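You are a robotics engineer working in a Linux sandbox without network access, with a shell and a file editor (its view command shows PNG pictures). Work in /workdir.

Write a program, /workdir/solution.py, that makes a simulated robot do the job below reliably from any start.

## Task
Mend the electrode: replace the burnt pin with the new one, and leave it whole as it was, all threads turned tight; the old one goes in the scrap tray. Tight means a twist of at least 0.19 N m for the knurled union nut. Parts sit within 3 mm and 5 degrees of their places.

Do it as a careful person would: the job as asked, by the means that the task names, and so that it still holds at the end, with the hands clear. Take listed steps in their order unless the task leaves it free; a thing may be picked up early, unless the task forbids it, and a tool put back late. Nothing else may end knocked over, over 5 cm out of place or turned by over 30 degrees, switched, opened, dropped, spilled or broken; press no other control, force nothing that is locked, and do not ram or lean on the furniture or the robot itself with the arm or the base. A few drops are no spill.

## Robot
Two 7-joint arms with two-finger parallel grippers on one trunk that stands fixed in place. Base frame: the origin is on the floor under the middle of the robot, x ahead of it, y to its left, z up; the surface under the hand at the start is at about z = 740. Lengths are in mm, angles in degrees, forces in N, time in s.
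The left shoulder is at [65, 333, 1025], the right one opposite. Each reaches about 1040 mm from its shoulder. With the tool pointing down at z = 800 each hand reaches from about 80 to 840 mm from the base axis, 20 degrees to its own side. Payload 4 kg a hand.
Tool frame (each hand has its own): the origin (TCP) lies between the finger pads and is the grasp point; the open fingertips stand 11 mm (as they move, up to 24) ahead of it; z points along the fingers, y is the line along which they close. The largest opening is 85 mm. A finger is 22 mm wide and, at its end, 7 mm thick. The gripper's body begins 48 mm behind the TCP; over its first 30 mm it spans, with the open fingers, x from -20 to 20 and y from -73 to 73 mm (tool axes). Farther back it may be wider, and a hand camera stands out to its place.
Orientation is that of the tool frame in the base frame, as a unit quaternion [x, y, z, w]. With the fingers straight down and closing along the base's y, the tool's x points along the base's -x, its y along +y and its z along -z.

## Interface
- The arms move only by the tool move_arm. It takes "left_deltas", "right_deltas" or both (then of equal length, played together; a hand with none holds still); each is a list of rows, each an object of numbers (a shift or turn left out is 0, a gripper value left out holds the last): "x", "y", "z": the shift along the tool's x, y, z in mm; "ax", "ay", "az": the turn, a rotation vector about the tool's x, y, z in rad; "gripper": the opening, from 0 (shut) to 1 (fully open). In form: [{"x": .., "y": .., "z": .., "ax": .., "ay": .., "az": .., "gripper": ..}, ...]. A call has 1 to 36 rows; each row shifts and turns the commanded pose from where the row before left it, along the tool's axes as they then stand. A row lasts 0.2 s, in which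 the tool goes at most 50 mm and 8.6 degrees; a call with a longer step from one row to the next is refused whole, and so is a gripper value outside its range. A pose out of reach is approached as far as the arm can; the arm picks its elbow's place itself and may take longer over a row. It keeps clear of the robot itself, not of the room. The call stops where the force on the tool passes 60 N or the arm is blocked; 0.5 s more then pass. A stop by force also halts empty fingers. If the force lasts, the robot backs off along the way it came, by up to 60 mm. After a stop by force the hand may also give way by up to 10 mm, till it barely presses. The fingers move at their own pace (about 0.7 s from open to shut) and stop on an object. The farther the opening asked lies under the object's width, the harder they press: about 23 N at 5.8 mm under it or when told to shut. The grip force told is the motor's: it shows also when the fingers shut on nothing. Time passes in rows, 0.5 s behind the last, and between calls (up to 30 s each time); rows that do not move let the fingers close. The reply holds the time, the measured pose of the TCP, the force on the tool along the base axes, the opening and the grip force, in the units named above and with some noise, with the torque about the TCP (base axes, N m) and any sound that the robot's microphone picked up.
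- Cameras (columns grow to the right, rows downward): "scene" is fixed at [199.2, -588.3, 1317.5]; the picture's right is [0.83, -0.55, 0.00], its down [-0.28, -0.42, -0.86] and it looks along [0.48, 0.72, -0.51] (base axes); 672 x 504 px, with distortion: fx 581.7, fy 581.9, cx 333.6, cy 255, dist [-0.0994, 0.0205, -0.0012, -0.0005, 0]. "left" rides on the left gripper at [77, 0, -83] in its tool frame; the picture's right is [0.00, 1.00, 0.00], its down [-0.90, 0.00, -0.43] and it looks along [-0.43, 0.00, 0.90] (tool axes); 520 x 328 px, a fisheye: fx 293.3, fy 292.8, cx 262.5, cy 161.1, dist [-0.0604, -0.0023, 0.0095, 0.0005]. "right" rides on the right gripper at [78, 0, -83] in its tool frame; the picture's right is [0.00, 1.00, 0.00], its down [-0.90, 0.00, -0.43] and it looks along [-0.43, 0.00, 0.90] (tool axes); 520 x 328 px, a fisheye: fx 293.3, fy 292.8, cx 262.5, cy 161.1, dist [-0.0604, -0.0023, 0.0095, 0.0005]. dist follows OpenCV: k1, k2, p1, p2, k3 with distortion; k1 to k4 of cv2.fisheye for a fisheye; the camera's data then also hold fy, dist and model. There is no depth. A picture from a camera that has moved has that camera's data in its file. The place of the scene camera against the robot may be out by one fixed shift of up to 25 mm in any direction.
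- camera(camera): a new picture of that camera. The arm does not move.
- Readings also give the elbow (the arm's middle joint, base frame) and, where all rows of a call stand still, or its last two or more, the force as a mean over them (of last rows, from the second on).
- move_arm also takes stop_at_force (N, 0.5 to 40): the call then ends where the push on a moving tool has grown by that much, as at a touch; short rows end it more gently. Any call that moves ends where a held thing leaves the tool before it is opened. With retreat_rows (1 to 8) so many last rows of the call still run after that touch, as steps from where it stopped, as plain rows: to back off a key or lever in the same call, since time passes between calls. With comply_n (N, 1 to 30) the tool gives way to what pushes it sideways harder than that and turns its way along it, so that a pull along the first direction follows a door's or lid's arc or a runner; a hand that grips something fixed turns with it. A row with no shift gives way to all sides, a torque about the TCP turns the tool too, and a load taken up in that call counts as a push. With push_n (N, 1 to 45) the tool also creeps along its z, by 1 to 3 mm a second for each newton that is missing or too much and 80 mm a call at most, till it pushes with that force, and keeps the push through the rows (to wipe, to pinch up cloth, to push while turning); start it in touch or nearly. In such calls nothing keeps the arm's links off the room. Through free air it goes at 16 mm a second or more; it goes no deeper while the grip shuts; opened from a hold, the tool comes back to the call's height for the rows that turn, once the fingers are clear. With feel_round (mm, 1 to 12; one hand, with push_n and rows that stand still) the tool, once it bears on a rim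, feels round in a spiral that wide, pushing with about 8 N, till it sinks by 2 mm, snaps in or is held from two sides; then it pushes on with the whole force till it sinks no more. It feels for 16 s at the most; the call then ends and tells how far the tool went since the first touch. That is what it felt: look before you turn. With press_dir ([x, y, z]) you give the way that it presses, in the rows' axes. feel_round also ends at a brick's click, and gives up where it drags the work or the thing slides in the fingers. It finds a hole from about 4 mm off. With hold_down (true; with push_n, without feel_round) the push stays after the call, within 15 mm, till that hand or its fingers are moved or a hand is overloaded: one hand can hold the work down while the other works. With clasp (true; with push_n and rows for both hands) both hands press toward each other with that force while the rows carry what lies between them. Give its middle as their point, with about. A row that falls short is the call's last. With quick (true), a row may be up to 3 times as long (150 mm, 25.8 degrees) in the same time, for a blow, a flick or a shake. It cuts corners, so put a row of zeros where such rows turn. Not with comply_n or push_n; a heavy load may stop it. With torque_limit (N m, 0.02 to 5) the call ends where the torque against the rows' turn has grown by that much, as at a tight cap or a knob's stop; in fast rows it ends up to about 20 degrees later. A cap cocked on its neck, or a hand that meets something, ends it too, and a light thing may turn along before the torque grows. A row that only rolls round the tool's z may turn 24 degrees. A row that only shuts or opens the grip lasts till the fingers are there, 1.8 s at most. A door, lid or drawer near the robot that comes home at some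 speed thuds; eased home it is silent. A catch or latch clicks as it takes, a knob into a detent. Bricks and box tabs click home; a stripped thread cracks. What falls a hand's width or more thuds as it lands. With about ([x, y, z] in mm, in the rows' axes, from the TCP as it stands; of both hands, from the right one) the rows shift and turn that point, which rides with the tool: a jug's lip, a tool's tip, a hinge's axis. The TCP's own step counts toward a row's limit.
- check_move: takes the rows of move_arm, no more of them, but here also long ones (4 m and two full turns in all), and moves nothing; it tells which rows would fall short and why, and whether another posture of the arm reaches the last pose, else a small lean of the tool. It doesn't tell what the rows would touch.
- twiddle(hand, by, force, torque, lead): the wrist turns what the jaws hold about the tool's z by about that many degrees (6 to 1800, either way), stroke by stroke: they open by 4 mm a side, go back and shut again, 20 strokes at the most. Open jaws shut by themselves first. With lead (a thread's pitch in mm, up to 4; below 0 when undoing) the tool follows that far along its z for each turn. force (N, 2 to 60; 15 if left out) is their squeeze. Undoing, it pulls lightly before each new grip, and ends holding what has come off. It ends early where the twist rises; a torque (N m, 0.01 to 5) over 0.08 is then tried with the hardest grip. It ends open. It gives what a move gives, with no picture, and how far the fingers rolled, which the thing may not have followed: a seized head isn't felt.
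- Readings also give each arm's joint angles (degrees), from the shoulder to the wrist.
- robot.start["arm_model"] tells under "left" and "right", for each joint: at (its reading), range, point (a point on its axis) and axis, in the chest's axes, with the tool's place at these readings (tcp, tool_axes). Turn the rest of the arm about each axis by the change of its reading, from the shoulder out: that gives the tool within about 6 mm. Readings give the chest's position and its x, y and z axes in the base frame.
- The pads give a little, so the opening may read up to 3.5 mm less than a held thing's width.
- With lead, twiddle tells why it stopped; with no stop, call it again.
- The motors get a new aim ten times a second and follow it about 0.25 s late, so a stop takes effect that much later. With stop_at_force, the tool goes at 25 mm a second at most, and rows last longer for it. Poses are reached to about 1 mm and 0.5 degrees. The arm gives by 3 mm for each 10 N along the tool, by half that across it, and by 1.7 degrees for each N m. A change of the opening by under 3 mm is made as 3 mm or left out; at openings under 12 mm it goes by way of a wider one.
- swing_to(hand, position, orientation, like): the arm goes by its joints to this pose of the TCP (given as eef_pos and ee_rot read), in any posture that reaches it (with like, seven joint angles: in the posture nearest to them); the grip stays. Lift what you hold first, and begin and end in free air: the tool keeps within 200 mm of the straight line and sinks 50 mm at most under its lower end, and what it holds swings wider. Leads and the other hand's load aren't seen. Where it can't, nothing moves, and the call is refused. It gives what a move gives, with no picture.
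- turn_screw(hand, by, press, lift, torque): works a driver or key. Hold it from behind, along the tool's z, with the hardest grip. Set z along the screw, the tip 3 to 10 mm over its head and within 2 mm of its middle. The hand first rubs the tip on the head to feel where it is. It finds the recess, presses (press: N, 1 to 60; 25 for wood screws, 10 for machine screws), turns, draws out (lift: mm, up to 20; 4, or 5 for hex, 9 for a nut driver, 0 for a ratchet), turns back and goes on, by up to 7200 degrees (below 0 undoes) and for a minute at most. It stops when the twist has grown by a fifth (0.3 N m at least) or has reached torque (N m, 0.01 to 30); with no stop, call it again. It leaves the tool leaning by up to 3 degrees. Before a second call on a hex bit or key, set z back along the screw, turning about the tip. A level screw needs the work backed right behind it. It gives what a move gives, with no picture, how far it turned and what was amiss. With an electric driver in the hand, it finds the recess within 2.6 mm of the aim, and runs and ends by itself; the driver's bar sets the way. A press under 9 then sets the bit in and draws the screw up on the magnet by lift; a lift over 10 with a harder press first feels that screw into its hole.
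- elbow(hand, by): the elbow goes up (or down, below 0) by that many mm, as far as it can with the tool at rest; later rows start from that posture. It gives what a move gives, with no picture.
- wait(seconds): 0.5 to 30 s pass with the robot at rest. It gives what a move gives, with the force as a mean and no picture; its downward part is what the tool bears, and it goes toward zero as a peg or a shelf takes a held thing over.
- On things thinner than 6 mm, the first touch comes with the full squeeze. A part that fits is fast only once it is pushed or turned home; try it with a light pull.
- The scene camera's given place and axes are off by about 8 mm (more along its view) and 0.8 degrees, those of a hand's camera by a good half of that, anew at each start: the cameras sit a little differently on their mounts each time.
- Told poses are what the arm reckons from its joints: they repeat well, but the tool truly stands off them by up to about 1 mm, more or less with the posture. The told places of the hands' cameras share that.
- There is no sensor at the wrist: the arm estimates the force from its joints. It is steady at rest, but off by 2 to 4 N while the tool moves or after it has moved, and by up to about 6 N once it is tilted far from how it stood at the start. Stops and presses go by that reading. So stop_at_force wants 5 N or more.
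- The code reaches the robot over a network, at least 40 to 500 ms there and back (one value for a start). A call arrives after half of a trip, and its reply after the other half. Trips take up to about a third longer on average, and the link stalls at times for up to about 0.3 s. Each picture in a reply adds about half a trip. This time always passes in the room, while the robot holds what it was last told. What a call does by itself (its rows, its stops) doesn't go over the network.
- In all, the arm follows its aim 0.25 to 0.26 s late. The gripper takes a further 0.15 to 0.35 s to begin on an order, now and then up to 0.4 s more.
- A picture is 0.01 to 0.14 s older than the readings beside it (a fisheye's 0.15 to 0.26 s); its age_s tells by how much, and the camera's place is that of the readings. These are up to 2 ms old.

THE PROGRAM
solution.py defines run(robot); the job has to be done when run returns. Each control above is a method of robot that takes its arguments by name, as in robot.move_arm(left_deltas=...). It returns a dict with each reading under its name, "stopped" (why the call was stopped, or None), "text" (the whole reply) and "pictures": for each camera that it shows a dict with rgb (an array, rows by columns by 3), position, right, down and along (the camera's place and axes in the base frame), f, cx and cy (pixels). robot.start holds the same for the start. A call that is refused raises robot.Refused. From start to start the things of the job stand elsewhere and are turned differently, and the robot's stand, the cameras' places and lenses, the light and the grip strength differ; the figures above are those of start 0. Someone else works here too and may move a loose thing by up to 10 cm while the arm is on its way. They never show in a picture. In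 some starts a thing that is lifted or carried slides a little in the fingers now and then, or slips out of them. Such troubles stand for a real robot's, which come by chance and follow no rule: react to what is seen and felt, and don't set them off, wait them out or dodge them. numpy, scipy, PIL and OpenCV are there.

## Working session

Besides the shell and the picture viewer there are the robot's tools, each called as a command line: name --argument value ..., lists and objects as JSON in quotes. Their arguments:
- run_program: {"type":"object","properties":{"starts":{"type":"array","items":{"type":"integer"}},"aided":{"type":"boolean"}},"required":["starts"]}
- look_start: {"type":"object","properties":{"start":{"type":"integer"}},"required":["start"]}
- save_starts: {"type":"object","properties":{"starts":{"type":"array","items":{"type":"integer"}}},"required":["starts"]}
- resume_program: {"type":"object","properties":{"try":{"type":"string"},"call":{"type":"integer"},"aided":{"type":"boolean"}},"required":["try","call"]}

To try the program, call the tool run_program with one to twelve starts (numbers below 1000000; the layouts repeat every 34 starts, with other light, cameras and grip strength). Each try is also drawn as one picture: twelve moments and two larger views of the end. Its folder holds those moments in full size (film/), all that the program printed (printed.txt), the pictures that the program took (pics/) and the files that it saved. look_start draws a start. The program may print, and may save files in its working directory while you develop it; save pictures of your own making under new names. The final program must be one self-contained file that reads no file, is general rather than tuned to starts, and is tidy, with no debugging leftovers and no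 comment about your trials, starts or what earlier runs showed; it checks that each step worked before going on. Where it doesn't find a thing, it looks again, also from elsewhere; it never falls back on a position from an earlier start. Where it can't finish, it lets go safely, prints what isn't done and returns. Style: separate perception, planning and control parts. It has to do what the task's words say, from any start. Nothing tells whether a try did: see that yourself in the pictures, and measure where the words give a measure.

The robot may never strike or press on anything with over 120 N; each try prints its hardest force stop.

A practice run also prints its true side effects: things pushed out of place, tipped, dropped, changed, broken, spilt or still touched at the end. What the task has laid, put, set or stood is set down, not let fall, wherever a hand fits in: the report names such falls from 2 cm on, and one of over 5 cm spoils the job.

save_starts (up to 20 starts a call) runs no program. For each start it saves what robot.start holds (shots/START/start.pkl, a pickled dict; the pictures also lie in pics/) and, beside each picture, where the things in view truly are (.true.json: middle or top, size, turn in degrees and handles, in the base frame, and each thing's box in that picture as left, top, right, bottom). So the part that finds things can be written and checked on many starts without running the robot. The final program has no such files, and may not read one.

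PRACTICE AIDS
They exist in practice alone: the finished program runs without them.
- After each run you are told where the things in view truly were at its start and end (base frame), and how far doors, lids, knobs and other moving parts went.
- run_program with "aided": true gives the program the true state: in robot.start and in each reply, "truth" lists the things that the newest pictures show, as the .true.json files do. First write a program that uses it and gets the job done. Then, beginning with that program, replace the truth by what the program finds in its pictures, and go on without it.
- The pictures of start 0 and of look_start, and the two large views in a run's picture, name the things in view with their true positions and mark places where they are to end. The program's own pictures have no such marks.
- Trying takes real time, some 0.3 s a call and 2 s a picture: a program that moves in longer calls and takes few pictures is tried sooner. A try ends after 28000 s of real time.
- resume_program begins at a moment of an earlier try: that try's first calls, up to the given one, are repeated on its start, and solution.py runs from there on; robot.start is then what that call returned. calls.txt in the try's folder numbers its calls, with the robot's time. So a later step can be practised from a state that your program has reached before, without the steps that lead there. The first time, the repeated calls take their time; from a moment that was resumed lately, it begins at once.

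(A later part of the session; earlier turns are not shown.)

```bash
cd /workdir/dev; cat s2_perception.py s3_parts.py
```

```text
# =============================================================================
# Perception
# =============================================================================

NO_MOUNT_ERROR = np.zeros(6)
# For each colour: its hue, how far that may be off, and its least saturation.
HUES = {"red": (358, 11, 0.42), "copper": (21, 11, 0.35), "brass": (46, 14, 0.33), "green": (135, 50, 0.2),
        "blue": (217, 25, 0.4)}


class Camera:
    """A hand's fisheye camera, corrected by mount: a shift and a turn in its own axes."""

    def __init__(self, data, mount):
        axes = Rotation.from_matrix(np.column_stack([data["right"], data["down"], data["along"]])).as_matrix()
        self.eye = np.asarray(data["position"], float) + axes @ mount[:3]
        self.axes = axes @ rotation(mount[3:])
        self.focus = np.array([data["f"], data["fy"]])
        self.centre = np.array([data["cx"], data["cy"]])
        self.dist = np.append(np.asarray(data["dist"], float)[3::-1], 1.0)

    def project(self, points):
        local = (points - self.eye) @ self.axes
        off_axis = np.hypot(local[..., 0], local[..., 1]) + 1e-9
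        angle = np.arctan2(off_axis, local[..., 2])
        bent = angle * np.polyval(self.dist, np.minimum(angle, 1.3) ** 2)
        return local[..., :2] * (bent / off_axis)[..., None] * self.focus + self.centre

    def rays(self, pixels):
        """The directions in which these pixels look."""
        flat = (np.asarray(pixels, float) - self.centre) / self.focus
        bent = angle = np.linalg.norm(flat, axis=-1, keepdims=True) + 1e-9
        for _ in range(8):
            angle = bent / np.polyval(self.dist, angle ** 2)
        return np.concatenate([flat * np.sin(angle) / bent, np.cos(angle)], axis=-1) @ self.axes.T

    def on_plane(self, pixels, z):
        """Where the rays of these pixels meet the height z."""
        rays = self.rays(pixels)
        return self.eye + rays * (z - self.eye[2]) / np.minimum(rays[..., 2:], -1e-3)

    def pixel_size(self, point):
        """How many mm a pixel spans at this point."""
        return float(np.linalg.norm(point - self.eye) / self.focus[0])


def lookup(image, pixels):
    """The image's values at the nearest pixels."""
    cols = np.clip(np.round(pixels[..., 0]).astype(int), 0, image.shape[1] - 1)
    rows = np.clip(np.round(pixels[..., 1]).astype(int), 0, image.shape[0] - 1)
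    return image[rows, cols]


def blobs(mask):
    """The pixels (column, row) of each connected patch, largest first."""
    count, labels = cv2.connectedComponents(mask.astype(np.uint8))
    patches = [np.argwhere(labels == k)[:, ::-1] for k in range(1, count)]
    return sorted(patches, key=len, reverse=True)


def opened(mask, size):
    kernel = cv2.getStructuringElement(cv2.MORPH_ELLIPSE, (size, size))
    return cv2.morphologyEx(mask.astype(np.uint8), cv2.MORPH_OPEN, kernel).astype(bool)


class Picture:
    """A hand camera's picture, with the pose and the opening of the hand that took it."""

    def __init__(self, data, mount, pose, opening):
        self.data, self.pose, self.opening = data, pose, opening
        self.camera = Camera(data, mount)
        rgb = self._balanced(np.asarray(data["rgb"], np.float32))
        self.glare = (rgb > np.maximum(0.9 * rgb.max(axis=(0, 1)), 160))[..., :2].all(axis=2)
        self.tone = cv2.GaussianBlur(np.log(rgb + 25), (0, 0), 0.6)
        self.slopes = [cv2.Sobel(self.tone, -1, 1, 0) / 8, cv2.Sobel(self.tone, -1, 0, 1) / 8]
        self.hue, self.saturation, self.value = cv2.split(
            cv2.cvtColor(cv2.GaussianBlur(rgb, (0, 0), 0.9), cv2.COLOR_RGB2HSV))

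    @staticmethod
    def _balanced(rgb):
        """The picture scaled so that the grey bench, which fills most of it, is a neutral 120."""
        pixels = rgb[::4, ::4].reshape(-1, 3)
        high, low = pixels.max(axis=1), pixels.min(axis=1)
        greyish = (high - low < 0.3 * high) & (high > 0.5 * np.percentile(high, 70))
        return rgb * (120 / np.maximum(np.median(pixels[greyish] if greyish.any() else pixels, axis=0), 10))

    def coloured(self, colour):
        """The mask of what clearly has the colour; white and dark are judged against the surroundings."""
        if colour in ("white", "dark"):
            around = cv2.medianBlur(np.clip(self.value / 2, 1, 255).astype(np.uint8), 61) * 2.0
            if colour == "white":
                return (self.saturation < 0.25) & (self.value > 1.16 * np.minimum(around, 150))
            return (self.saturation < 0.45) & (self.value < 0.62 * around)
        hue, width, least = HUES[colour]
        return (abs(wrapped(self.hue - hue)) < width) & (self.saturation > least) & (self.value > 25)

    def may_be(self, colour):
        """The mask of what may have the colour, allowing for shadows and for light from the copper."""
        if colour == "white":
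            return (self.saturation < 0.3) & (self.value > 60)
        if colour == "dark":
            return (self.saturation < 0.65) & (self.value < 80)
        hue, width, least = HUES[colour]
        return (abs(wrapped(self.hue - hue)) < 1.45 * width) & (self.saturation > 0.6 * least)

    def plain_grey(self, steepest):
        """The mask of what is grey and has no edge steeper than this."""
        smooth = cv2.GaussianBlur(self.tone, (0, 0), 1.1)
        slope = np.sqrt((cv2.Sobel(smooth, -1, 1, 0) ** 2 + cv2.Sobel(smooth, -1, 0, 1) ** 2).mean(axis=2)) / 8
        return opened((slope < steepest) & (self.saturation < 0.25), 5)

    def bare_bench(self):
        """The mask of the largest plain grey area."""
        mask = np.zeros(self.value.shape, bool)
        for patch in blobs(self.plain_grey(0.022) & (self.value > 40))[:1]:
            mask[patch[:, 1], patch[:, 0]] = True
        return mask

    def shows(self, points, margin=3):
        """Which points lie in the picture and are not behind the fingers."""
        pixels = self.camera.project(points)
        size = np.array(self.value.shape[::-1])
        inside = ((pixels >= margin) & (pixels < size - margin)).all(axis=-1)
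        eye = (self.camera.eye - self.pose.position) @ self.pose.frame
        rays = (points - self.camera.eye) @ self.pose.frame
        half, tip = self.opening / 2, fingertip(self.opening)
        for x in (19.0, 12.0, 6.0, 0.0, -6.0, -12.0):
            share = (x - eye[0]) / np.minimum(rays[..., 0], -1e-6)
            y, back = abs(eye[1] + share * rays[..., 1]) - half, tip - eye[2] - share * rays[..., 2]
            pad = (abs(x) <= 12) & (back > -2) & (y > -1) & (y < 13 + 0.3 * back)
            links = (back > 32) & (y > -1 - (back - 32) * max(half - 6, 0) / 45) & (y < 42)
            inside &= ~((share < 1) & (pad | links))
        return inside

    def edge_strength(self, pixels, normals):
        """From 0 to 1: how clearly an edge with this normal runs through each pixel."""
        dx, dy = lookup(self.slopes[0], pixels), lookup(self.slopes[1], pixels)
        nx, ny = normals[..., :1], normals[..., 1:]
        across = np.linalg.norm(dx * nx + dy * ny, axis=-1)
        along = np.linalg.norm(dx * ny - dy * nx, axis=-1)
        clear = np.maximum(across - along, 0)
        return clear / (clear + 0.06)

    def best_shift(self, pixels, normals, reach):
        """The shift, of up to reach pixels, that lays these edge points best on the picture's edges."""
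        steps = np.arange(-int(reach), int(reach) + 1)
        shifts = np.stack(np.meshgrid(steps, steps), axis=-1).reshape(-1, 2)
        few = slice(None, None, 1 + len(pixels) // 150)
        return shifts[self.edge_strength(pixels[few] + shifts[:, None], normals[few]).mean(axis=1).argmax()]

    def nearest_edges(self, pixels, normals, reach):
        """For each point, how far along its normal the likeliest edge lies, and a weight."""
        steps = np.arange(-reach - 1, reach + 1.01, 0.25)
        lines = pixels[:, None] + steps[:, None] * normals[:, None]
        sideways = (normals[:, ::-1] * [1, -1])[:, None]
        profile = np.mean([cv2.remap(self.tone, (lines + k * sideways).astype(np.float32), None, cv2.INTER_CUBIC,
                                     borderMode=cv2.BORDER_REPLICATE) for k in (-1, 0, 1)], axis=0)
        slope = np.linalg.norm(profile[:, 4:] - profile[:, :-4], axis=-1)
        before, here, after, steps = slope[:, :-2], slope[:, 1:-1], slope[:, 2:], steps[3:-3]
        merit = np.where((here >= before) & (here > after), here * np.exp(-0.5 * (steps / reach) ** 2), 0)
        best = np.arange(len(pixels)), merit.argmax(axis=1)
        between = 0.125 * (before - after)[best] / np.minimum((before - 2 * here + after)[best], -1e-6)
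        return steps[best[1]] + np.clip(between, -0.2, 0.2), np.minimum(merit[best] / 0.12, 1)


# One picture of a model: the bodies that are fitted, and others that may hide them.
Sight = namedtuple("Sight", "picture camera bodies others")
Edges = namedtuple("Edges", "marks pixels normals")
# A body found in pictures, and how much they look like it.
Sighting = namedtuple("Sighting", "merit body")
LIKELY = 0.45


def merit_of(sighting):
    return sighting.merit


def visible_edges(sight):
    """The edge points of each of the sight's bodies that the picture should show."""
    camera, result = sight.camera, []
    for body in sight.bodies:
        marks, neighbours = body.edge_marks(camera.eye, 3 * camera.pixel_size(body.middle))
        points = body.surface(marks, camera.eye)
        toward_eye = points[:, None] + unit(camera.eye - points)[:, None] * np.r_[1:30:1.0, 30:130:3.0][:, None]
        seen = sight.picture.shows(points)
        for other in sight.bodies + sight.others:
            seen &= ~other.contains(toward_eye).any(axis=1)
        pixels = camera.project(points[seen])
        tangents = unit(camera.project(body.surface(neighbours[seen], camera.eye)) - pixels)
        result.append(Edges(marks[seen], pixels, tangents[:, ::-1] * [1, -1]))
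    return result


def edge_support(sight):
    """From 0 to 1: how much of the edges of the sight's bodies the picture shows, faintly or clearly."""
    edges = visible_edges(sight)
    pixels, normals = np.vstack([e.pixels for e in edges]), np.vstack([e.normals for e in edges])
    strength = np.max([sight.picture.edge_strength(pixels + k * normals, normals) for k in (-0.6, 0, 0.6)], axis=0)
    return float((strength ** 2 / (strength ** 2 + 0.06)).sum() / (len(pixels) + 8))


def fit(model, spread, search=0.0):
    """The parameters that lay model(parameters), a list of sights, on the edges in their pictures.

    They start from zero and are held to it by spread; search is how many mm the start may be off."""
    spread = np.asarray(spread, float)
    parameters = np.zeros(len(spread))
    for reach in ([None] if search else []) + [3.5, 2.5, 2.0, 1.5]:
        marks, targets, normals, weights = [], [], [], []
        for sight in model(parameters):
            edges = visible_edges(sight)
            pixels, across = np.vstack([e.pixels for e in edges]), np.vstack([e.normals for e in edges])
            marks.append([e.marks for e in edges])
            if not len(pixels):
                continue
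            if reach is None:
                far = min(max(search / sight.camera.pixel_size(sight.bodies[-1].middle), 3), 30)
                offsets, weight = across @ sight.picture.best_shift(pixels, across, far), np.ones(len(pixels))
            else:
                offsets, weight = sight.picture.nearest_edges(pixels, across, reach)
            targets.append(pixels + offsets[:, None] * across)
            normals.append(across)
            weights.append(weight)
        if not targets:
            break
        targets, normals, weights = np.vstack(targets), np.vstack(normals), np.concatenate(weights)

        def misfit(p):
            pixels = [sight.camera.project(body.surface(m, sight.camera.eye))
                      for sight, sight_marks in zip(model(p), marks) for body, m in zip(sight.bodies, sight_marks)]
            return ((np.vstack(pixels) - targets) * normals).sum(axis=1)

        error = misfit(parameters)
        slopes = np.column_stack([(misfit(parameters + 0.01 * e) - error) / 0.01 for e in np.eye(len(spread))])
        step = np.zeros(len(spread))
        for scale in (4.0, 2.0, 1.0, 0.7, 0.7, 0.7):
            weight = weights / (1 + ((error + slopes @ step) / (scale if reach else 3.0)) ** 2) / 4
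            step = -np.linalg.solve(slopes.T @ (slopes * weight[:, None]) + np.diag(spread ** -2),
                                    slopes.T @ (weight * error) + parameters / spread ** 2)
        parameters = parameters + step
    return parameters


def silhouette(picture, body):
    """The mask of the pixels that the body covers."""
    mask = np.zeros(picture.value.shape, np.uint8)
    ring = np.linspace(0, 2 * np.pi, 24, endpoint=False)
    section = body.shape.section
    for lower, upper in zip(section, np.roll(section, -1, axis=0)):
        if upper[1] > lower[1]:
            marks = np.array([(r, z, phi) for r, z in (lower, upper) for phi in ring])
            pixels = picture.camera.project(body.surface(marks, picture.camera.eye))
            cv2.fillConvexPoly(mask, cv2.convexHull(np.round(pixels * 8).astype(np.int32)), 1, shift=3)
    return mask.astype(bool)


def colour_share(picture, body, colour, others):
    """How much of the body may have the colour, leaving out glare and what the fingers or the others hide."""
    pixels = np.argwhere(silhouette(picture, body))[:, ::-1]
    pixels = pixels[::1 + len(pixels) // 300]
    depths = np.linalg.norm(body.middle - picture.camera.eye) + np.arange(-90, 36, 1.5)
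    points = picture.camera.eye + picture.camera.rays(pixels)[:, None] * depths[:, None]
    inside = body.contains(points)
    before = inside.cumsum(axis=1) == 0
    seen = inside.any(axis=1) & ~lookup(picture.glare, pixels)
    seen &= picture.shows(points[np.arange(len(points)), inside.argmax(axis=1)])
    for other in others:
        seen &= ~(other.contains(points) & before).any(axis=1)
    return float(lookup(picture.may_be(colour), pixels[seen]).sum() / (seen.sum() + 3))


def find_electrode(picture, stack):
    """Where the whole electrode's axis meets the bench, roughly, or None."""
    best = Sighting(LIKELY + 0.1, None)
    for patch in blobs(opened(picture.coloured("brass") | picture.coloured("copper"), 3)):
        place = picture.camera.on_plane(patch.mean(axis=0), BENCH + 90)
        area = len(patch) * picture.camera.pixel_size(place) ** 2
        if not (1200 < area < 7000 and np.hypot(*place[:2]) < 1000):
            continue

        def model(p, start=at_height(place, BENCH)):
            return [Sight(picture, picture.camera, electrode(start + [p[0], p[1], 0], stack), [])]

        sight = model(fit(model, [20, 20], search=18))[0]
        colours = [colour_share(picture, body, part.colour, [other for other in sight.bodies if other is not body])
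                   for part, body in zip(stack, sight.bodies[1:]) if part in (HEAD, NUT)]
        best = max(best, Sighting(edge_support(sight) * min(colours), sight.bodies[0]), key=merit_of)
    return None if best.body is None else at_height(best.body.foot, BENCH)


def calibrate(pictures, site, stack):
    """The camera's mount error and the electrode's site, from close pictures taken from several sides."""
    def model(p):
        return [Sight(picture, Camera(picture.data, p[:6]), electrode(site + p[6:], stack), []) for picture in pictures]

    found = fit(model, [3, 3, 4, 0.4, 0.4, 0.4, 15, 15, 1.0], search=16)
    return found[:6], site + found[6:], min(edge_support(sight) for sight in model(found))


def find_fittings(pictures, site):
    """The heading of the hose fittings, and so of the block and the plate under the electrode."""
    ways = np.array([level(turn) for turn in range(0, 360, 3)])
    votes = np.zeros(len(ways))
    for picture in pictures:
        for colour, out in (("red", 38), ("blue", -38)):
            votes += lookup(picture.coloured(colour), picture.camera.project(site + 52 * UP + out * ways))
    return heading(votes ** 3 @ ways)


def find_tray(picture):
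    """The scrap tray, if the picture shows all of it."""
    camera, (length, width, height) = picture.camera, TRAY_SIZE
    red = cv2.morphologyEx(picture.coloured("red").astype(np.uint8), cv2.MORPH_CLOSE, np.ones((5, 5), np.uint8))
    for patch in blobs(opened(red, 3))[:4]:
        outline = camera.on_plane(cv2.convexHull(patch.astype(np.int32))[:, 0], BENCH + height / 2)
        middle, sides, turn = cv2.minAreaRect(outline[:, :2].astype(np.float32))
        if -15 < max(sides) - length < 40 and -15 < min(sides) - width < 40:
            return Box(at_height(middle, BENCH), turn if sides[0] > sides[1] else turn + 90, TRAY_SIZE)
    return None


def rest_poses(shape, place):
    """The ways in which a shape can rest with its middle over place, on a support at place's height."""
    poses = [Body(shape, place, UP)]
    if shape in (HEAD.shape, NUT.shape):
        poses.append(Body(shape, place + shape.height * UP, -UP))
    for turn in range(0, 180 if shape is SLEEVE.shape else 360, 15):
        body = Body(shape, np.zeros(3), unit(level(turn) - (0.105 if shape is HEAD.shape else 0) * UP))
        poses.append(body.moved(at_height(place - body.middle, place[2] - body.heights[0])))
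    return poses


def likeness(picture, part, body, others):
    """From 0 to 1: how much the picture looks like the part being there."""
    share = colour_share(picture, body, part.colour, others)
    return edge_support(Sight(picture, picture.camera, [body], others)) * min(share / 0.8, 1.0) ** 2


def refine_loose(pictures, body, others, search, rise=0.3, tip=0.2):
    """The body fitted to the pictures; its height may change by about rise and its tilt by about tip."""
    def placed(p):
        return body.turned(p[3:], body.middle).moved(p[:3])

    def model(p):
        return [Sight(picture, picture.camera, [placed(p)], others) for picture in pictures]

    return placed(fit(model, [10, 10, rise, tip, tip, 10], search))


def patches_of(picture, part, others):
    """The patches of the part's colour and about its size that the others do not explain."""
    mask = picture.coloured(part.colour)
    for other in others:
        mask &= ~silhouette(picture, other)
    for patch in blobs(cv2.morphologyEx(mask.astype(np.uint8), cv2.MORPH_CLOSE, np.ones((3, 3), np.uint8)))[:40]:
        pixel = picture.camera.pixel_size(picture.camera.on_plane(patch.mean(axis=0), BENCH + 20))
        extent = 2 * np.linalg.norm(patch - patch.mean(axis=0), axis=1).max() * pixel
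        longest = np.hypot(2 * part.shape.radius, part.shape.height)
        if len(patch) * pixel ** 2 > part.shape.radius ** 2 and extent < 1.6 * longest:
            yield patch


def find_part(picture, part, others, can_rest):
    """Sightings of the part lying loose, the likeliest first.

    others are bodies known to be there, and can_rest tells where a loose body can be."""
    camera, sightings = picture.camera, []
    for patch in patches_of(picture, part, others):
        guesses = []
        for body in rest_poses(part.shape, BENCH * UP):
            body = body.moved(camera.on_plane(patch.mean(axis=0), body.middle[2]) - body.middle)
            if not (can_rest(body) and picture.shows(np.array([body.foot, body.along(part.shape.height)])).all()):
                continue
            edges = visible_edges(Sight(picture, camera, [body], []))[0]
            if len(edges.pixels) > 8:
                shift = picture.best_shift(edges.pixels, edges.normals, min(16 / camera.pixel_size(body.middle), 24))
                merit = picture.edge_strength(edges.pixels + shift, edges.normals).mean()
                middle = camera.on_plane(camera.project(body.middle) + shift, body.middle[2])
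                guesses.append((merit + 0.05 * (body.tilt < 5), body.moved(middle - body.middle)))
        found = [refine_loose([picture], guess, [], search=0) for _, guess in sorted(guesses, key=lambda g: -g[0])[:4]]
        merits = [likeness(picture, part, body, []) * min(lookup(silhouette(picture, body), patch).mean() / 0.8, 1)
                  for body in found]
        sightings += [max(map(Sighting, merits, found), key=merit_of)] if found else []
    return sorted((s for s in sightings if s.merit > LIKELY and can_rest(s.body)), key=merit_of, reverse=True)


def confirm_loose(pictures, part, body, others):
    """The body fitted to pictures from different sides, with its least likeness in them.

    It rests on the bench unless the pictures clearly show it higher."""
    results = []
    for rise in (0, 8):
        eye = pictures[0].camera.eye
        guess = body.moved((eye - body.middle) * rise / (eye[2] - body.middle[2]))
        found = refine_loose(pictures, guess, others, search=0, rise=4)
        if found.heights[0] < BENCH + 2.5:
            found = refine_loose(pictures, found.moved((BENCH - found.heights[0]) * UP), others, search=0, rise=0.05)
        results.append(Sighting(min(likeness(picture, part, found, others) for picture in pictures), found))
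    return max(results, key=merit_of)


def electrode_shift(picture, bodies, others):
    """How far the electrode's bodies stand from their known place in this picture, past the others."""
    def model(p):
        return [Sight(picture, picture.camera, [body.moved([p[0], p[1], 0]) for body in bodies], others)]

    return np.append(fit(model, [0.6, 0.6]), 0.0)


def spot_is_free(picture, place, radius, colour, others):
    """Whether the picture shows, past the others, only bare bench or a floor of this colour round the place."""
    steps = np.arange(-radius, radius + 1, 3.0)
    points = place + np.array([(x, y, 0) for x in steps for y in steps if np.hypot(x, y) <= radius])
    pixels = picture.camera.project(points)
    hidden = np.any([silhouette(picture, other) for other in others], axis=0).astype(np.uint8)
    seen = picture.shows(points) & (lookup(cv2.dilate(hidden, np.ones((21, 21), np.uint8)), pixels) == 0)
    floor = picture.plain_grey(0.045) if colour is None else picture.coloured(colour)
    return (seen & ~lookup(floor, pixels)).sum() < 0.15 * seen.sum() + 3


def best_rise(picture, part, body, rises, others):
    """How far over its supposed place the picture shows the part's body, trying these rises."""
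    def sight(rise):
        return Sight(picture, picture.camera, [body.moved(rise * UP)], others)

    rises = sorted(rises, key=lambda rise: 0.002 * abs(rise) - edge_support(sight(rise)))[:8]
    rise = max(rises, key=lambda rise: likeness(picture, part, body.moved(rise * UP), others) - 0.002 * abs(rise))
    return rise + fit(lambda p: [sight(rise + p[0])], [1.5])[0]


def find_on_electrode(picture, part, seat, others):
    """A sighting of the part at or over its seat on the electrode."""
    shift = electrode_shift(picture, others, [seat])
    seat, others = seat.moved(shift), [other.moved(shift) for other in others]
    body = seat.moved(best_rise(picture, part, seat, np.arange(0, 16, 1.0), others) * UP)
    body = body.moved(fit(lambda p: [Sight(picture, picture.camera, [body.moved(p)], others)], [0.15, 0.15, 0.3]))
    return Sighting(likeness(picture, part, body, others), body.moved(-shift))


def slide_in_hand(picture, part, held):
    """How far the held body (in the tool frame) has slid down between the pads."""
    return -best_rise(picture, part, held.out_of(picture.pose), -np.arange(0, slack(part) + 2), [])


def centred_in_hand(picture, held):
    """The held body, which has not slid, with the small sideways offset that the picture shows."""
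    body = held.out_of(picture.pose)
    shift = fit(lambda p: [Sight(picture, picture.camera, [body.moved([p[0], p[1], 0])], [])], [0.25, 0.25])
    return body.moved([shift[0], shift[1], 0]).into(picture.pose)


class BenchMap:
    """Which cells of the bench were seen to be bare."""
    CELL = 5.0

    def __init__(self):
        x, y = np.meshgrid(np.arange(300, 1200, self.CELL), np.arange(-750, 750, self.CELL), indexing="ij")
        self.points = np.stack([x, y, np.full_like(x, BENCH)], axis=-1)
        self.bare = np.zeros(x.shape, bool)
        self.low = np.zeros(x.shape, bool)

    def add(self, picture):
        """Marks what the picture shows to be bare, or to be the tray or the pad, which are low."""
        shown, pixels = picture.shows(self.points), picture.camera.project(self.points)
        self.bare |= shown & lookup(picture.bare_bench(), pixels)
        self.low |= shown & lookup(opened(picture.coloured("red") | picture.coloured("blue"), 9), pixels)

    def room(self):
        """For each cell, the distance to the nearest one that is not bare; specks don't count."""
        taken = np.pad(opened(~self.bare, 2), 1, constant_values=True)
        return cv2.distanceTransform((~taken).astype(np.uint8), cv2.DIST_L2, 5)[1:-1, 1:-1] * self.CELL

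    def back_edge(self, beyond):
        """For each column of cells, the x past beyond where the leaflet or the wall begins."""
        taken = opened(~self.bare & ~self.low & (self.points[..., 0] > beyond), 17)
        taken[-1] = True
        return self.points[taken.argmax(axis=0), 0, 0]
```

```bash
cd /workdir/dev; cat debug.py drop.py build.sh ed.py lg.py res.py drops.py tr.sh; ls /workdir /workdir/dev; ls /workdir/runs* 2>/dev/null | tail -20
```

```text
# ---- development tracing (not part of the final program)
import pickle as _pk, time as _tm, traceback as _tb
_LOG=[]; _S={'n':0,'t':0,'truth':[],'depth':0,'tag':'','pic':0}
_NAMES={'burnt pin':'burnt pin','new pin':'new pin','sleeve':'sleeve','copper head':'copper head','union nut':'nut'}
def _f(v):
    if isinstance(v,Body):
        return f"B(mid={np.round(v.middle,1).tolist()} tilt={v.tilt:.1f} hd={heading(v.axis):.0f})"
    if isinstance(v,Part): return v.name
    if isinstance(v,Arm): return v.side
    if isinstance(v,Picture): return 'pic'
    if isinstance(v,Option): return f"O(hover={np.round(v.hover.position).tolist()} low={np.round(v.low.position,1).tolist()} side={heading(np.cross(v.low.frame[:,1],-UP)):.0f} lean={-np.degrees(np.arcsin(v.low.frame[2,0])):.0f})"
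    if isinstance(v,Carry): return f"Carry({v.side} {_f(v.grips[0])} -> {_f(v.targets[0])})"
    if isinstance(v,Pose): return f"P({np.round(v.position,1).tolist()})"
    if isinstance(v,np.ndarray): return str(np.round(v,2).tolist()) if v.size<8 else 'arr'
    if isinstance(v,float): return f"{v:.2f}"
    if isinstance(v,tuple): return '('+', '.join(_f(x) for x in v)+')'
    if isinstance(v,list): return '['+' '.join(_f(x) for x in v[:3])+']' if v and isinstance(v[0],Sighting) else f'[{len(v)}]'
    if callable(v) or isinstance(v,(Job,World)): return '.'
    return str(v)
_TR=[]
def _p(*a): _TR.append(f"{_S['n']:4d} {_S['t']:6.1f} "+' '*_S['depth']+' '.join(map(str,a)))
_print=print
def print(*a): _p('PRINT',*a); _S.setdefault('said',[]).append(f"{_S['n']}:"+' '.join(map(str,a)))
def _truth(part=None):
    return [(t['name'][-6:],t.get('centre',t.get('top')),t.get('tilt'),t.get('yaw')) for t in _S['truth'] if part is None or _NAMES[part.name] in t['name']]
def _wrap(f,name,enter=False,extra=None):
    def g(*a,**k):
        part=next((x for x in a if isinstance(x,Part)),None)
        if enter: _p('>',name,*[_f(x) for x in a if isinstance(x,(Part,Arm,Target))]); _S['depth']+=1; old=_S['tag']; _S['tag']=name+':'+(part.name if part else '')
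        t=_tm.process_time()
        try: r=f(*a,**k)
        except Exception as e:
            if enter: _S['depth']-=1; _S['tag']=old
            _p('!',name,type(e).__name__,e); raise
        if enter: _S['depth']-=1; _S['tag']=old
        if not enter or r is not None: _p('=',name,_f(r),f'[{_tm.process_time()-t:.1f}s]' if not enter else '',extra(a) if extra else '',_truth(part) if part and _S['truth'] else '')
        return r
    return g
for _n in 'survey true_camera locate spot_on_electrode spot_on_bench spot_askew spot_tray pick put set_down insert undo_nut do_up_nut free_hand withdraw'.split():
    if hasattr(Job,_n): setattr(Job,_n,_wrap(getattr(Job,_n),_n,True))
def _arm(a): return f"p={np.round(a[0].pose.position,1).tolist()} F={_S.get(a[0].side+'F')} T={a[0].twist:.2f} w={a[0].opening} j7={a[0].roll}"
for _n in 'creep feel_in roll_by shut swing wring'.split(): setattr(Arm,_n,_wrap(getattr(Arm,_n),_n,extra=_arm))
Job.reach=_wrap(Job.reach,'reach',extra=lambda a:f"{a[1].side} j={_S[a[1].side]}")
for _n in 'find_electrode calibrate find_tray find_part confirm_loose find_on_electrode slide_in_hand find_askew spot_is_free plan_carry'.split():
    if _n in globals(): globals()[_n]=_wrap(globals()[_n],_n)
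_look=Arm.look
def _lk(self):
    p=_look(self); _S['pic']+=1
    _LOG.append(dict(n=_S['n'],tag=_S['tag'],side=self.side,data=p.data,pose=tuple(p.pose),opening=p.opening,mount=self.mount,truth=_S['truth'],
        held=None if self.held is None else (self.part.name,self.held.foot,self.held.axis),site=_S['job'].world.site,
        stack={q.name:(b.foot,b.axis) for q,b in _S['job'].world.stack.items()},loose={q.name:(b.foot,b.axis) for q,b in _S['job'].world.loose.items()}))
    _p('pic',len(_LOG)-1,self.side,'' if self.held is None else 'held '+_f(self.held.out_of(self.pose))+' in hand '+_f(self.held)+str(_truth(self.part))); return p
Arm.look=_lk
_init=Job.__init__
def _ji(self,robot): _S['job']=self; _init(self,robot)
Job.__init__=_ji
class _Proxy:
    def __init__(s,r): s._r=r; s.start=r.start; s.Refused=r.Refused
    def __getattr__(s,name):
        def call(**k):
            rep=getattr(s._r,name)(**k); _S['n']+=1
            _S['t']=rep.get('time',_S['t'])
            if 'truth' in rep and name=='camera': _S['truth']=rep['truth']
            for h in('left','right'):
                if h+'_joint angles' in rep: _S[h]=[int(x) for x in rep[h+'_joint angles']]; _S[h+'F']=rep[h+'_ft_force']
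            ex=[l[:220] for l in rep['text'].split('\n') if l and not l.startswith(('left_','right_','chest','time','left joints','right joints','every row'))]
            if ex and name!='camera': _p('  |',name,*ex)
            return rep
        return call
_run=run
def run(robot):
    try: _run(_Proxy(robot))
    except Exception: _p(_tb.format_exc()); _print('CRASH',_tb.format_exc()[-300:])
    open('trace.txt','w').write('\n'.join(_TR)+'\n'); _print(' '.join(_S.get('said',[])).replace('Trying again: ','')[-420:])
    w=_S['job'].world
    _pk.dump(dict(pics=_LOG,bare=w.map.bare,low=w.map.low,back=w.back_edge,site=w.site),open('log.pkl','wb'))


# ---- development only: lets held parts go at random moments, to practise finding them again
_rng=np.random.default_rng(SEED if 'SEED' in globals() else None)
_mv=Arm._move
def _dropping(self,rows,aim=None,**o):
    tag=_S['tag']
    if self.held is not None and len(rows)>4 and 'push_n' not in o and _S.get('drops',0)<5 and (tag.startswith(('pick','put','undo')) or _rng.random()<0.3):
        hit=np.flatnonzero(_rng.random(len(rows)-1)<0.022)
        foot=self.held.out_of(self.pose).heights[0]
        if len(hit) and not(tag.startswith(('pick','undo')) and hit[0]<4):
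            k=int(hit[0]); rows=[dict(r) for r in rows[:k+3]]+[STILL]; rows[k]['gripper']=min((self.opening+6)/85,1)
            name=self.part.name; self.part=self.held=None; _S['drops']=_S.get('drops',0)+1
            _mv(self,rows); _mv(self,[STILL]*3); self.aim=self.pose; _p('DROP',name,np.round(self.pose.position))
            raise Mishap(f'DROP {name[-6:]}')
    return _mv(self,rows,aim,**o)
Arm._move=_dropping
#!/bin/bash
cd /workdir/dev
cat s1_geometry.py s2_perception.py s3_parts.py s4_planning.py s5_control.py s6_job.py > core.py
if [ "$1" = final ]; then cp core.py ../solution.py; else cat core.py debug.py $1 > ../solution.py; fi
python3 -c "exec(open('/workdir/solution.py').read())" && python3 -m pyflakes core.py 2>/dev/null; wc -l core.py
def sub(f,a,b):
    s=open(f).read()
    assert s.count(a)==1,(f,a,s.count(a))
    open(f,'w').write(s.replace(a,b))
def cut(f,a,b,new):
    s=open(f).read(); i=s.index(a); j=s.index(b,i) if b else len(s)
    open(f,'w').write(s[:i]+new+s[j:])
g,p,q,pl,c,j='s1_geometry.py s2_perception.py s3_parts.py s4_planning.py s5_control.py s6_job.py'.split()
exec(open('/workdir/dev/core.py').read())
from util import *
import pickle,glob
PARTS={p.name:p for p in (OLD_PIN,NEW_PIN,SLEEVE,HEAD,NUT)}
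TN={'burnt pin':'burnt pin','new pin':'new pin','sleeve':'sleeve','copper head':'copper head','union nut':'nut'}
def loadlog(run):
    return pickle.load(open(glob.glob(f'/workdir/runs/{run}/log.pkl')[0],'rb'))
def pic(e): return Picture(e['data'],e['mount'],Pose(*e['pose']),e['opening'])
def bodies(d): return {PARTS[k]:Body(PARTS[k].shape,*v) for k,v in d.items()}
def held(e): return Body(PARTS[e['held'][0]].shape,*e['held'][1:])
def truth(e,part):
    return next((t for t in e['truth'] if TN[part.name] in t['name']),None)
def draw(im,p,bs,others=[],col=(0,255,0),k=1):
    for ed in visible_edges(Sight(p,p.camera,list(bs),list(others))):
        for x,y in ed.pixels: cv2.circle(im,(int(round((x+.5)*k-.5)),int(round((y+.5)*k-.5))),0 if k<2 else 1,col,-1)
    return im
def bright(im,g=0.7): return (255*(im/255.)**g).astype(np.uint8)
def show(items,cols=3,out='../pics/a.png',crop=None,k=1):
    ims=[]; C={}
    for run,i in items:
        if run not in C: C[run]=loadlog(run)
        e=C[run]['pics'][i]; im=bright(e['data']['rgb'].copy())
        if crop: im=im[crop[1]:crop[3],crop[0]:crop[2]]
        if k!=1: im=cv2.resize(im,None,fx=k,fy=k,interpolation=cv2.INTER_CUBIC)
        ims.append(label(im,f'{run.split("start")[1]}:{i}'))
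    montage(ims,cols,out)
import sys,glob,re
for r in sorted(glob.glob(f'/workdir/runs/{sys.argv[1]}_*'),key=lambda r:int(r.split('start')[1])):
    try: L=open(r+'/trace.txt').read().split('\n')
    except Exception: print(r,'no trace'); continue
    last=[l for l in L if re.match(r' *\d+ ',l)][-1].split()
    print(r.split('start')[1],'calls',last[0],'t',last[1],'picks',sum('> pick' in l for l in L),'feel',sum('= feel_in' in l for l in L),'wring',[l.split()[4] for l in L if '= wring' in l],'mis',sum('PRINT' in l for l in L))
import sys,glob,re,ast
from lg import *
for r in sorted(glob.glob(f'/workdir/runs/{sys.argv[1]}_*'),key=lambda r:int(r.split('start')[1])):
    L=open(r+'/trace.txt').read().split('\n'); G=pickle.load(open(r+'/log.pkl','rb')); out=[]
    for l in L:
        m=re.match(r' *(\d+) .*PRINT Trying again, because (?:DROP (.*)\.|the (.*) slipped)',l)
        if m:
            n=int(m[1]); part=next(p for p in PARTS.values() if p.name.endswith(m[2] or m[3]))
            es=[(i,e) for i,e in enumerate(G['pics']) if e['n']>=n and truth(e,part)]
            if not es: out.append(f'{n} {part.name[-6:]} unseen'); continue
            i,e=es[0]; t=truth(e,part); d=np.round(t['centre']-G['site']).astype(int).tolist()
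            ok=next((x for x in L if re.match(r' *\d+ ',x) and int(x.split()[0])>n and re.search(r'[=!] locate',x)),'')
            b=re.search(r'mid=(\[.*?\]) tilt=([\d.]+)',ok)
            res='LOST' if not b else f"e{np.linalg.norm(np.array(ast.literal_eval(b[1]))-t['centre']):.0f} t{float(b[2]):.0f} +{int(ok.split()[0])-n}"
            out.append(f"{n}#{i} {part.name[-6:]} {d} t{t['tilt']} -> {res}".replace(', ',','))
    print(r.split('start')[1]+':','; '.join(out))
#!/bin/bash
# usage: tr.sh run from to [grep -v extra]
f=/workdir/runs/$1/trace.txt; [ -f $f ] || f=/workdir/runs/$1/printed.txt
awk -v a=$2 -v b=$3 '($1+0>=a && $1+0<=b) || $1 !~ /^[0-9]+$/' $f | grep -v "settle\|= locate\|= spot_on\|> spot_on\|= shut True\|pic [0-9]* [a-z]* $\|= set_down True\|> set_down\|> insert\|spot_is_free True${4:+\|$4}" | sed -e 's/\[[0-9]\.[0-9]s\]//' -e 's/hover=[^ ]* [^ ]* [^ ]* //' -e 's/\.0\([],]\)/\1/g' -e 's/, /,/g' -e 's/  */ /g' -e "/reach\|plan_carry/s/\[('.*//" | cut -c1-230
/workdir:
dev
pics
runs
shots
solution.py
start0

/workdir/dev:
base.py
build.sh
c9.pkl
cams006.pkl
core.py
debug.py
drop.py
drops.py
e1.py
e2.py
e3.py
e4.py
e5.py
e6.py
ed.py
geom.py
lg.py
mount006.pkl
old1
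p0.py
res.py
s1_geometry.py
s2_perception.py
s3_parts.py
s4_planning.py
s5_control.py
s6_job.py
t1.py
t10.py
t11.py
t12.py
t13.py
t14.py
t15.py
t2.py
t3.py
t4.py
t5.py
t6.py
t7.py
t8.py
t9.py
tr.sh
util.py
x1.py
011_start17
011_start2
011_start22
011_start24
011_start26
011_start33
011_start4
011_start8
012_start15
012_start22
012_start26
012_start8
013_start1
013_start11
013_start13
013_start3
013_start5
013_start6
013_start7
013_start9
```

```bash
cd /workdir/dev; grep -n "PRINT" ../runs/013_start3/trace.txt | head -20; echo; grep -n "PRINT" ../runs/013_start11/trace.txt | head -20; echo; ./tr.sh 013_start3 95 125; cat util.py
```

```text
60:  50   94.8 PRINT Trying again, because the left arm found no free way.
74:  56  102.7 PRINT Trying again, because the left arm found no free way.
126: 106  255.5 PRINT Trying again, because DROP on nut.
130: 108  257.3   PRINT Looking elsewhere, because the left arm did not get where it was sent.
156: 123  278.9 PRINT Trying again, because the left arm found no free way.
170: 129  286.7 PRINT Trying again, because the left arm found no free way.
188: 140  309.5 PRINT Trying again, because the left arm found no free way.
202: 146  317.2 PRINT Trying again, because the left arm found no free way.
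220: 157  336.6 PRINT Trying again, because the left arm found no free way.
234: 163  344.3 PRINT Trying again, because the left arm found no free way.
252: 174  363.5 PRINT Trying again, because the left arm found no free way.
266: 180  371.2 PRINT Trying again, because the left arm found no free way.
284: 191  390.4 PRINT Trying again, because the left arm found no free way.
298: 197  398.0 PRINT Trying again, because the left arm found no free way.
316: 208  417.5 PRINT Trying again, because the left arm found no free way.
330: 214  425.2 PRINT Trying again, because the left arm found no free way.
335: 219  433.6 PRINT Stopped, because a step does not work out. Not done: take off the copper head; take off the sleeve; put the burnt pin in the scrap tray; set the new pin in the holder; put the sleeve back; put the copper head back; do the union nut up tight; see that the burnt pin is still in the tray.

87:  84  183.6 PRINT Trying again, because DROP on nut.
152: 129  266.4 PRINT Trying again, because DROP sleeve.
172: 138  277.8 PRINT Trying again, because the left arm found no free way.
182: 141  280.3 PRINT Trying again, because the left arm found no free way.
196: 149  297.1 PRINT Trying again, because the left arm found no free way.
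206: 152  298.8 PRINT Trying again, because the left arm found no free way.
220: 160  313.1 PRINT Trying again, because the left arm found no free way.
230: 163  314.9 PRINT Trying again, because the left arm found no free way.
244: 170  327.8 PRINT Trying again, because the left arm found no free way.
254: 173  329.5 PRINT Trying again, because the left arm found no free way.
268: 180  342.5 PRINT Trying again, because the left arm found no free way.
278: 183  344.2 PRINT Trying again, because the left arm found no free way.
292: 190  357.3 PRINT Trying again, because the left arm found no free way.
302: 193  359.1 PRINT Trying again, because the left arm found no free way.
307: 197  366.9 PRINT Stopped, because a step does not work out. Not done: put the burnt pin in the scrap tray; set the new pin in the holder; put the sleeve back; put the copper head back; do the union nut up tight; see that the burnt pin is still in the tray.

 96 222.6 = roll_by True p=[690.8,48.9,853.5] F=[0.2,-1.2,0] T=0.10 w=66.0 j7=108.6 
 98 229.8 = roll_by True p=[689.9,48.5,853.8] F=[0.5,0,0.1] T=-0.09 w=50.4 j7=-106.6 
 99 233.9 = creep True p=[690.6,48.6,925.4] F=[-0.2,0.2,-1.2] T=-0.07 w=50.4 j7=-111.0 
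 99 233.9 > put left union nut
 101 238.8 = reach O(low=[539.6,49.9,766.2] side=9 lean=-0) left j=[47,47,31,80,-26,60,-20] 
 102 238.8 pic 15 left held B(mid=[539.9,50.5,821.9] tilt=0.3 hd=-15) in hand B(mid=[0.4,0,17.2] tilt=179.8 hd=0)[('on nut',[540,51,823],1,84.0)]
 104 246.3 DROP union nut [540. 50. 777.]
 104 246.3 ! creep Mishap DROP on nut
 104 246.3 ! set_down Mishap DROP on nut
 104 246.3 ! put Mishap DROP on nut
 104 246.3 > free_hand left
 106 255.5 = creep True p=[539.2,49.9,925] F=[1.6,-1.5,-0.3] T=0.12 w=76.0 j7=-23.6 
 106 255.5 PRINT Trying again,because DROP on nut.
 106 255.5 > locate union nut
 108 257.3 ! reach Mishap the left arm did not get where it was sent
 108 257.3 PRINT Looking elsewhere,because the left arm did not get where it was sent.
 110 260.1 = reach O(low=[415.3,73.4,1011.9] side=-11 lean=-25) left j=[84,7,44,113,11,40,-37] 
 111 260.1 = find_part [(0.85,B(mid=[543,54.7,749] tilt=0.0 hd=172))] [('on nut',[543,56,749],0,87.0)]
 113 263.7 = reach O(low=[543,54.7,910] side=-10 lean=-0) left j=[45,41,30,75,-21,68,-3] 
 114 263.7 = find_part [(0.86,B(mid=[543.9,55,749] tilt=0.0 hd=-2))] [('on nut',[543,56,749],0,87.0)]
 116 269.6 = reach O(low=[543.9,55,869] side=-130 lean=-0) left j=[28,42,-1,77,1,60,99] 
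 117 269.6 = confirm_loose (0.86,B(mid=[543.7,55.2,749] tilt=0.0 hd=-100)) [('on nut',[543,56,749],0,87.0)]
 117 269.6 > locate copper head
 119 273.1 = reach O(low=[667.5,15.4,939] side=-124 lean=24) left j=[40,60,10,30,15,89,88] 
 120 273.1 = find_on_electrode (0.80,B(mid=[690.4,49,847] tilt=0.0 hd=0)) [('r head',[690,50,848],0,-90.0)]
 120 273.1 = plan_carry Carry(left O(low=[689.1,50.3,865.1] side=-44 lean=-12) -> ([660,210,740],0,812.00)) 
 120 273.1 > pick left copper head
 121 276.0 ! reach Mishap the left arm found no free way
 121 276.0 ! pick Mishap the left arm found no free way
 121 276.0 > free_hand left
 123 278.9 = creep True p=[668.2,14.7,939.6] F=[1.5,1.2,-0.5] T=-0.07 w=68.0 j7=88.8 
 123 278.9 PRINT Trying again,because the left arm found no free way.
 123 278.9 > locate copper head
 125 280.8 = reach O(low=[667.5,15.4,939] side=-124 lean=24) left j=[40,60,10,31,15,88,88] 
import pickle, json, numpy as np, cv2
def load(s):
    d=pickle.load(open(f'/workdir/shots/{s}/start.pkl','rb'))
    T={}
    for c in ['scene','left','right']:
        for t in json.load(open(f'/workdir/shots/{s}/pics/000_{c}.true.json'))['things']: T[t['name']]=t
    return d,T
def montage(ims,cols,path=None):
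    h=max(i.shape[0] for i in ims); w=max(i.shape[1] for i in ims)
    rows=(len(ims)+cols-1)//cols
    M=np.zeros((rows*h,cols*w,3),np.uint8)
    for k,i in enumerate(ims):
        r,c=divmod(k,cols); M[r*h:r*h+i.shape[0],c*w:c*w+i.shape[1]]=i
    if path: cv2.imwrite(path,M[:,:,::-1])
    return M
def label(im,t):
    im=np.ascontiguousarray(im).copy()
    cv2.putText(im,str(t),(4,18),cv2.FONT_HERSHEY_SIMPLEX,0.6,(255,255,0),2); return im
import glob,os
def rd(p): return cv2.imread(p)[:,:,::-1]
def runpics(run,names,cols,out,scale=1,crop=None):
    ims=[]
    for n in names:
        f=glob.glob(f'/workdir/runs/{run}*/pics/{n}*.png')[0]
        im=rd(f)
        if crop: im=im[crop[1]:crop[3],crop[0]:crop[2]]
        if scale!=1: im=cv2.resize(im,None,fx=scale,fy=scale,interpolation=cv2.INTER_CUBIC if scale>1 else cv2.INTER_AREA)
        ims.append(label(im,os.path.basename(f)[:-4]))
    montage(ims,cols,out)
```

```bash
cd /workdir/dev; grep -h -A3 "> free_hand" ../runs/013_*/trace.txt | grep "creep" | awk '{print $4,$5,$6,$7,$8}' | awk -F'[][]' '{split($2,a,","); print a[3]}' | sort -n | uniq -c | head -40; sed -n 104,109p ../runs/013_start3/calls.txt | cut -c1-700
```

```text
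     88 
104 246.3 s move_arm
105 248.2 s move_arm
106 255.5 s move_arm
107 256.0 s check_move
108 257.3 s move_arm
109 257.8 s check_move
```

```bash
cd /workdir/dev; grep -h -A3 "> free_hand" ../runs/013_*/trace.txt | grep "creep" | grep -o "p=\[[^]]*\]" | awk -F, '{print $3}' | sort -n | uniq -c | head -40; grep -n -B3 -A8 "^ 104 " ../runs/013_start3/trace.txt | cut -c1-250
```

```text
      1  869.8]
      2  871.2]
      1  871.5]
      1  925.0]
      2  929.0]
      1  929.1]
      2  929.3]
      1  929.4]
      3  929.5]
      1  929.6]
      2  929.7]
      4  929.8]
      5  929.9]
      1  930.0]
      5  930.1]
      1  930.2]
      4  930.3]
      3  930.4]
      2  930.5]
      2  930.6]
      2  930.7]
      6  930.8]
      2  931.0]
      1  931.1]
      1  931.2]
      1  931.3]
      2  938.7]
      1  938.9]
      6  939.0]
      4  939.1]
      3  939.2]
      1  939.6]
      1  939.9]
      1  940.3]
      2  942.1]
      1  943.7]
      2  962.8]
      1  964.5]
      1  1011.0]
      1  1011.9]
117- 101  238.8  > set_down left union nut ([540.0, 50.0, 740.0], 0, 812.00)
118- 102  238.8   pic 15 left held B(mid=[539.9, 50.5, 821.9] tilt=0.3 hd=-15) in hand B(mid=[0.4, 0.0, 17.2] tilt=179.8 hd=0)[('on nut', [540.0, 51.0, 823.0], 1, 84.0)]
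119- 102  238.8   = spot_is_free True [0.0s]  
120: 104  246.3   DROP union nut [540.  50. 777.]
121: 104  246.3   ! creep Mishap DROP on nut
122: 104  246.3  ! set_down Mishap DROP on nut
123: 104  246.3 ! put Mishap DROP on nut
124: 104  246.3 > free_hand left
125- 106  255.5  = creep True [0.0s] p=[539.2, 49.9, 925.0] F=[1.6, -1.5, -0.3] T=0.12 w=76.0 j7=-23.6 
126- 106  255.5 PRINT Trying again, because DROP on nut.
127- 106  255.5 > locate union nut
128- 106  255.5  > spot_on_bench union nut
129- 108  257.3   ! reach Mishap the left arm did not get where it was sent
130- 108  257.3   PRINT Looking elsewhere, because the left arm did not get where it was sent.
131- 110  260.1  = reach O(hover=[415.0, 73.0, 1012.0] low=[415.3, 73.4, 1011.9] side=-11 lean=-25) [0.1s] left j=[84, 7, 44, 113, 11, 40, -37] 
132- 111  260.1  pic 16 left 
```

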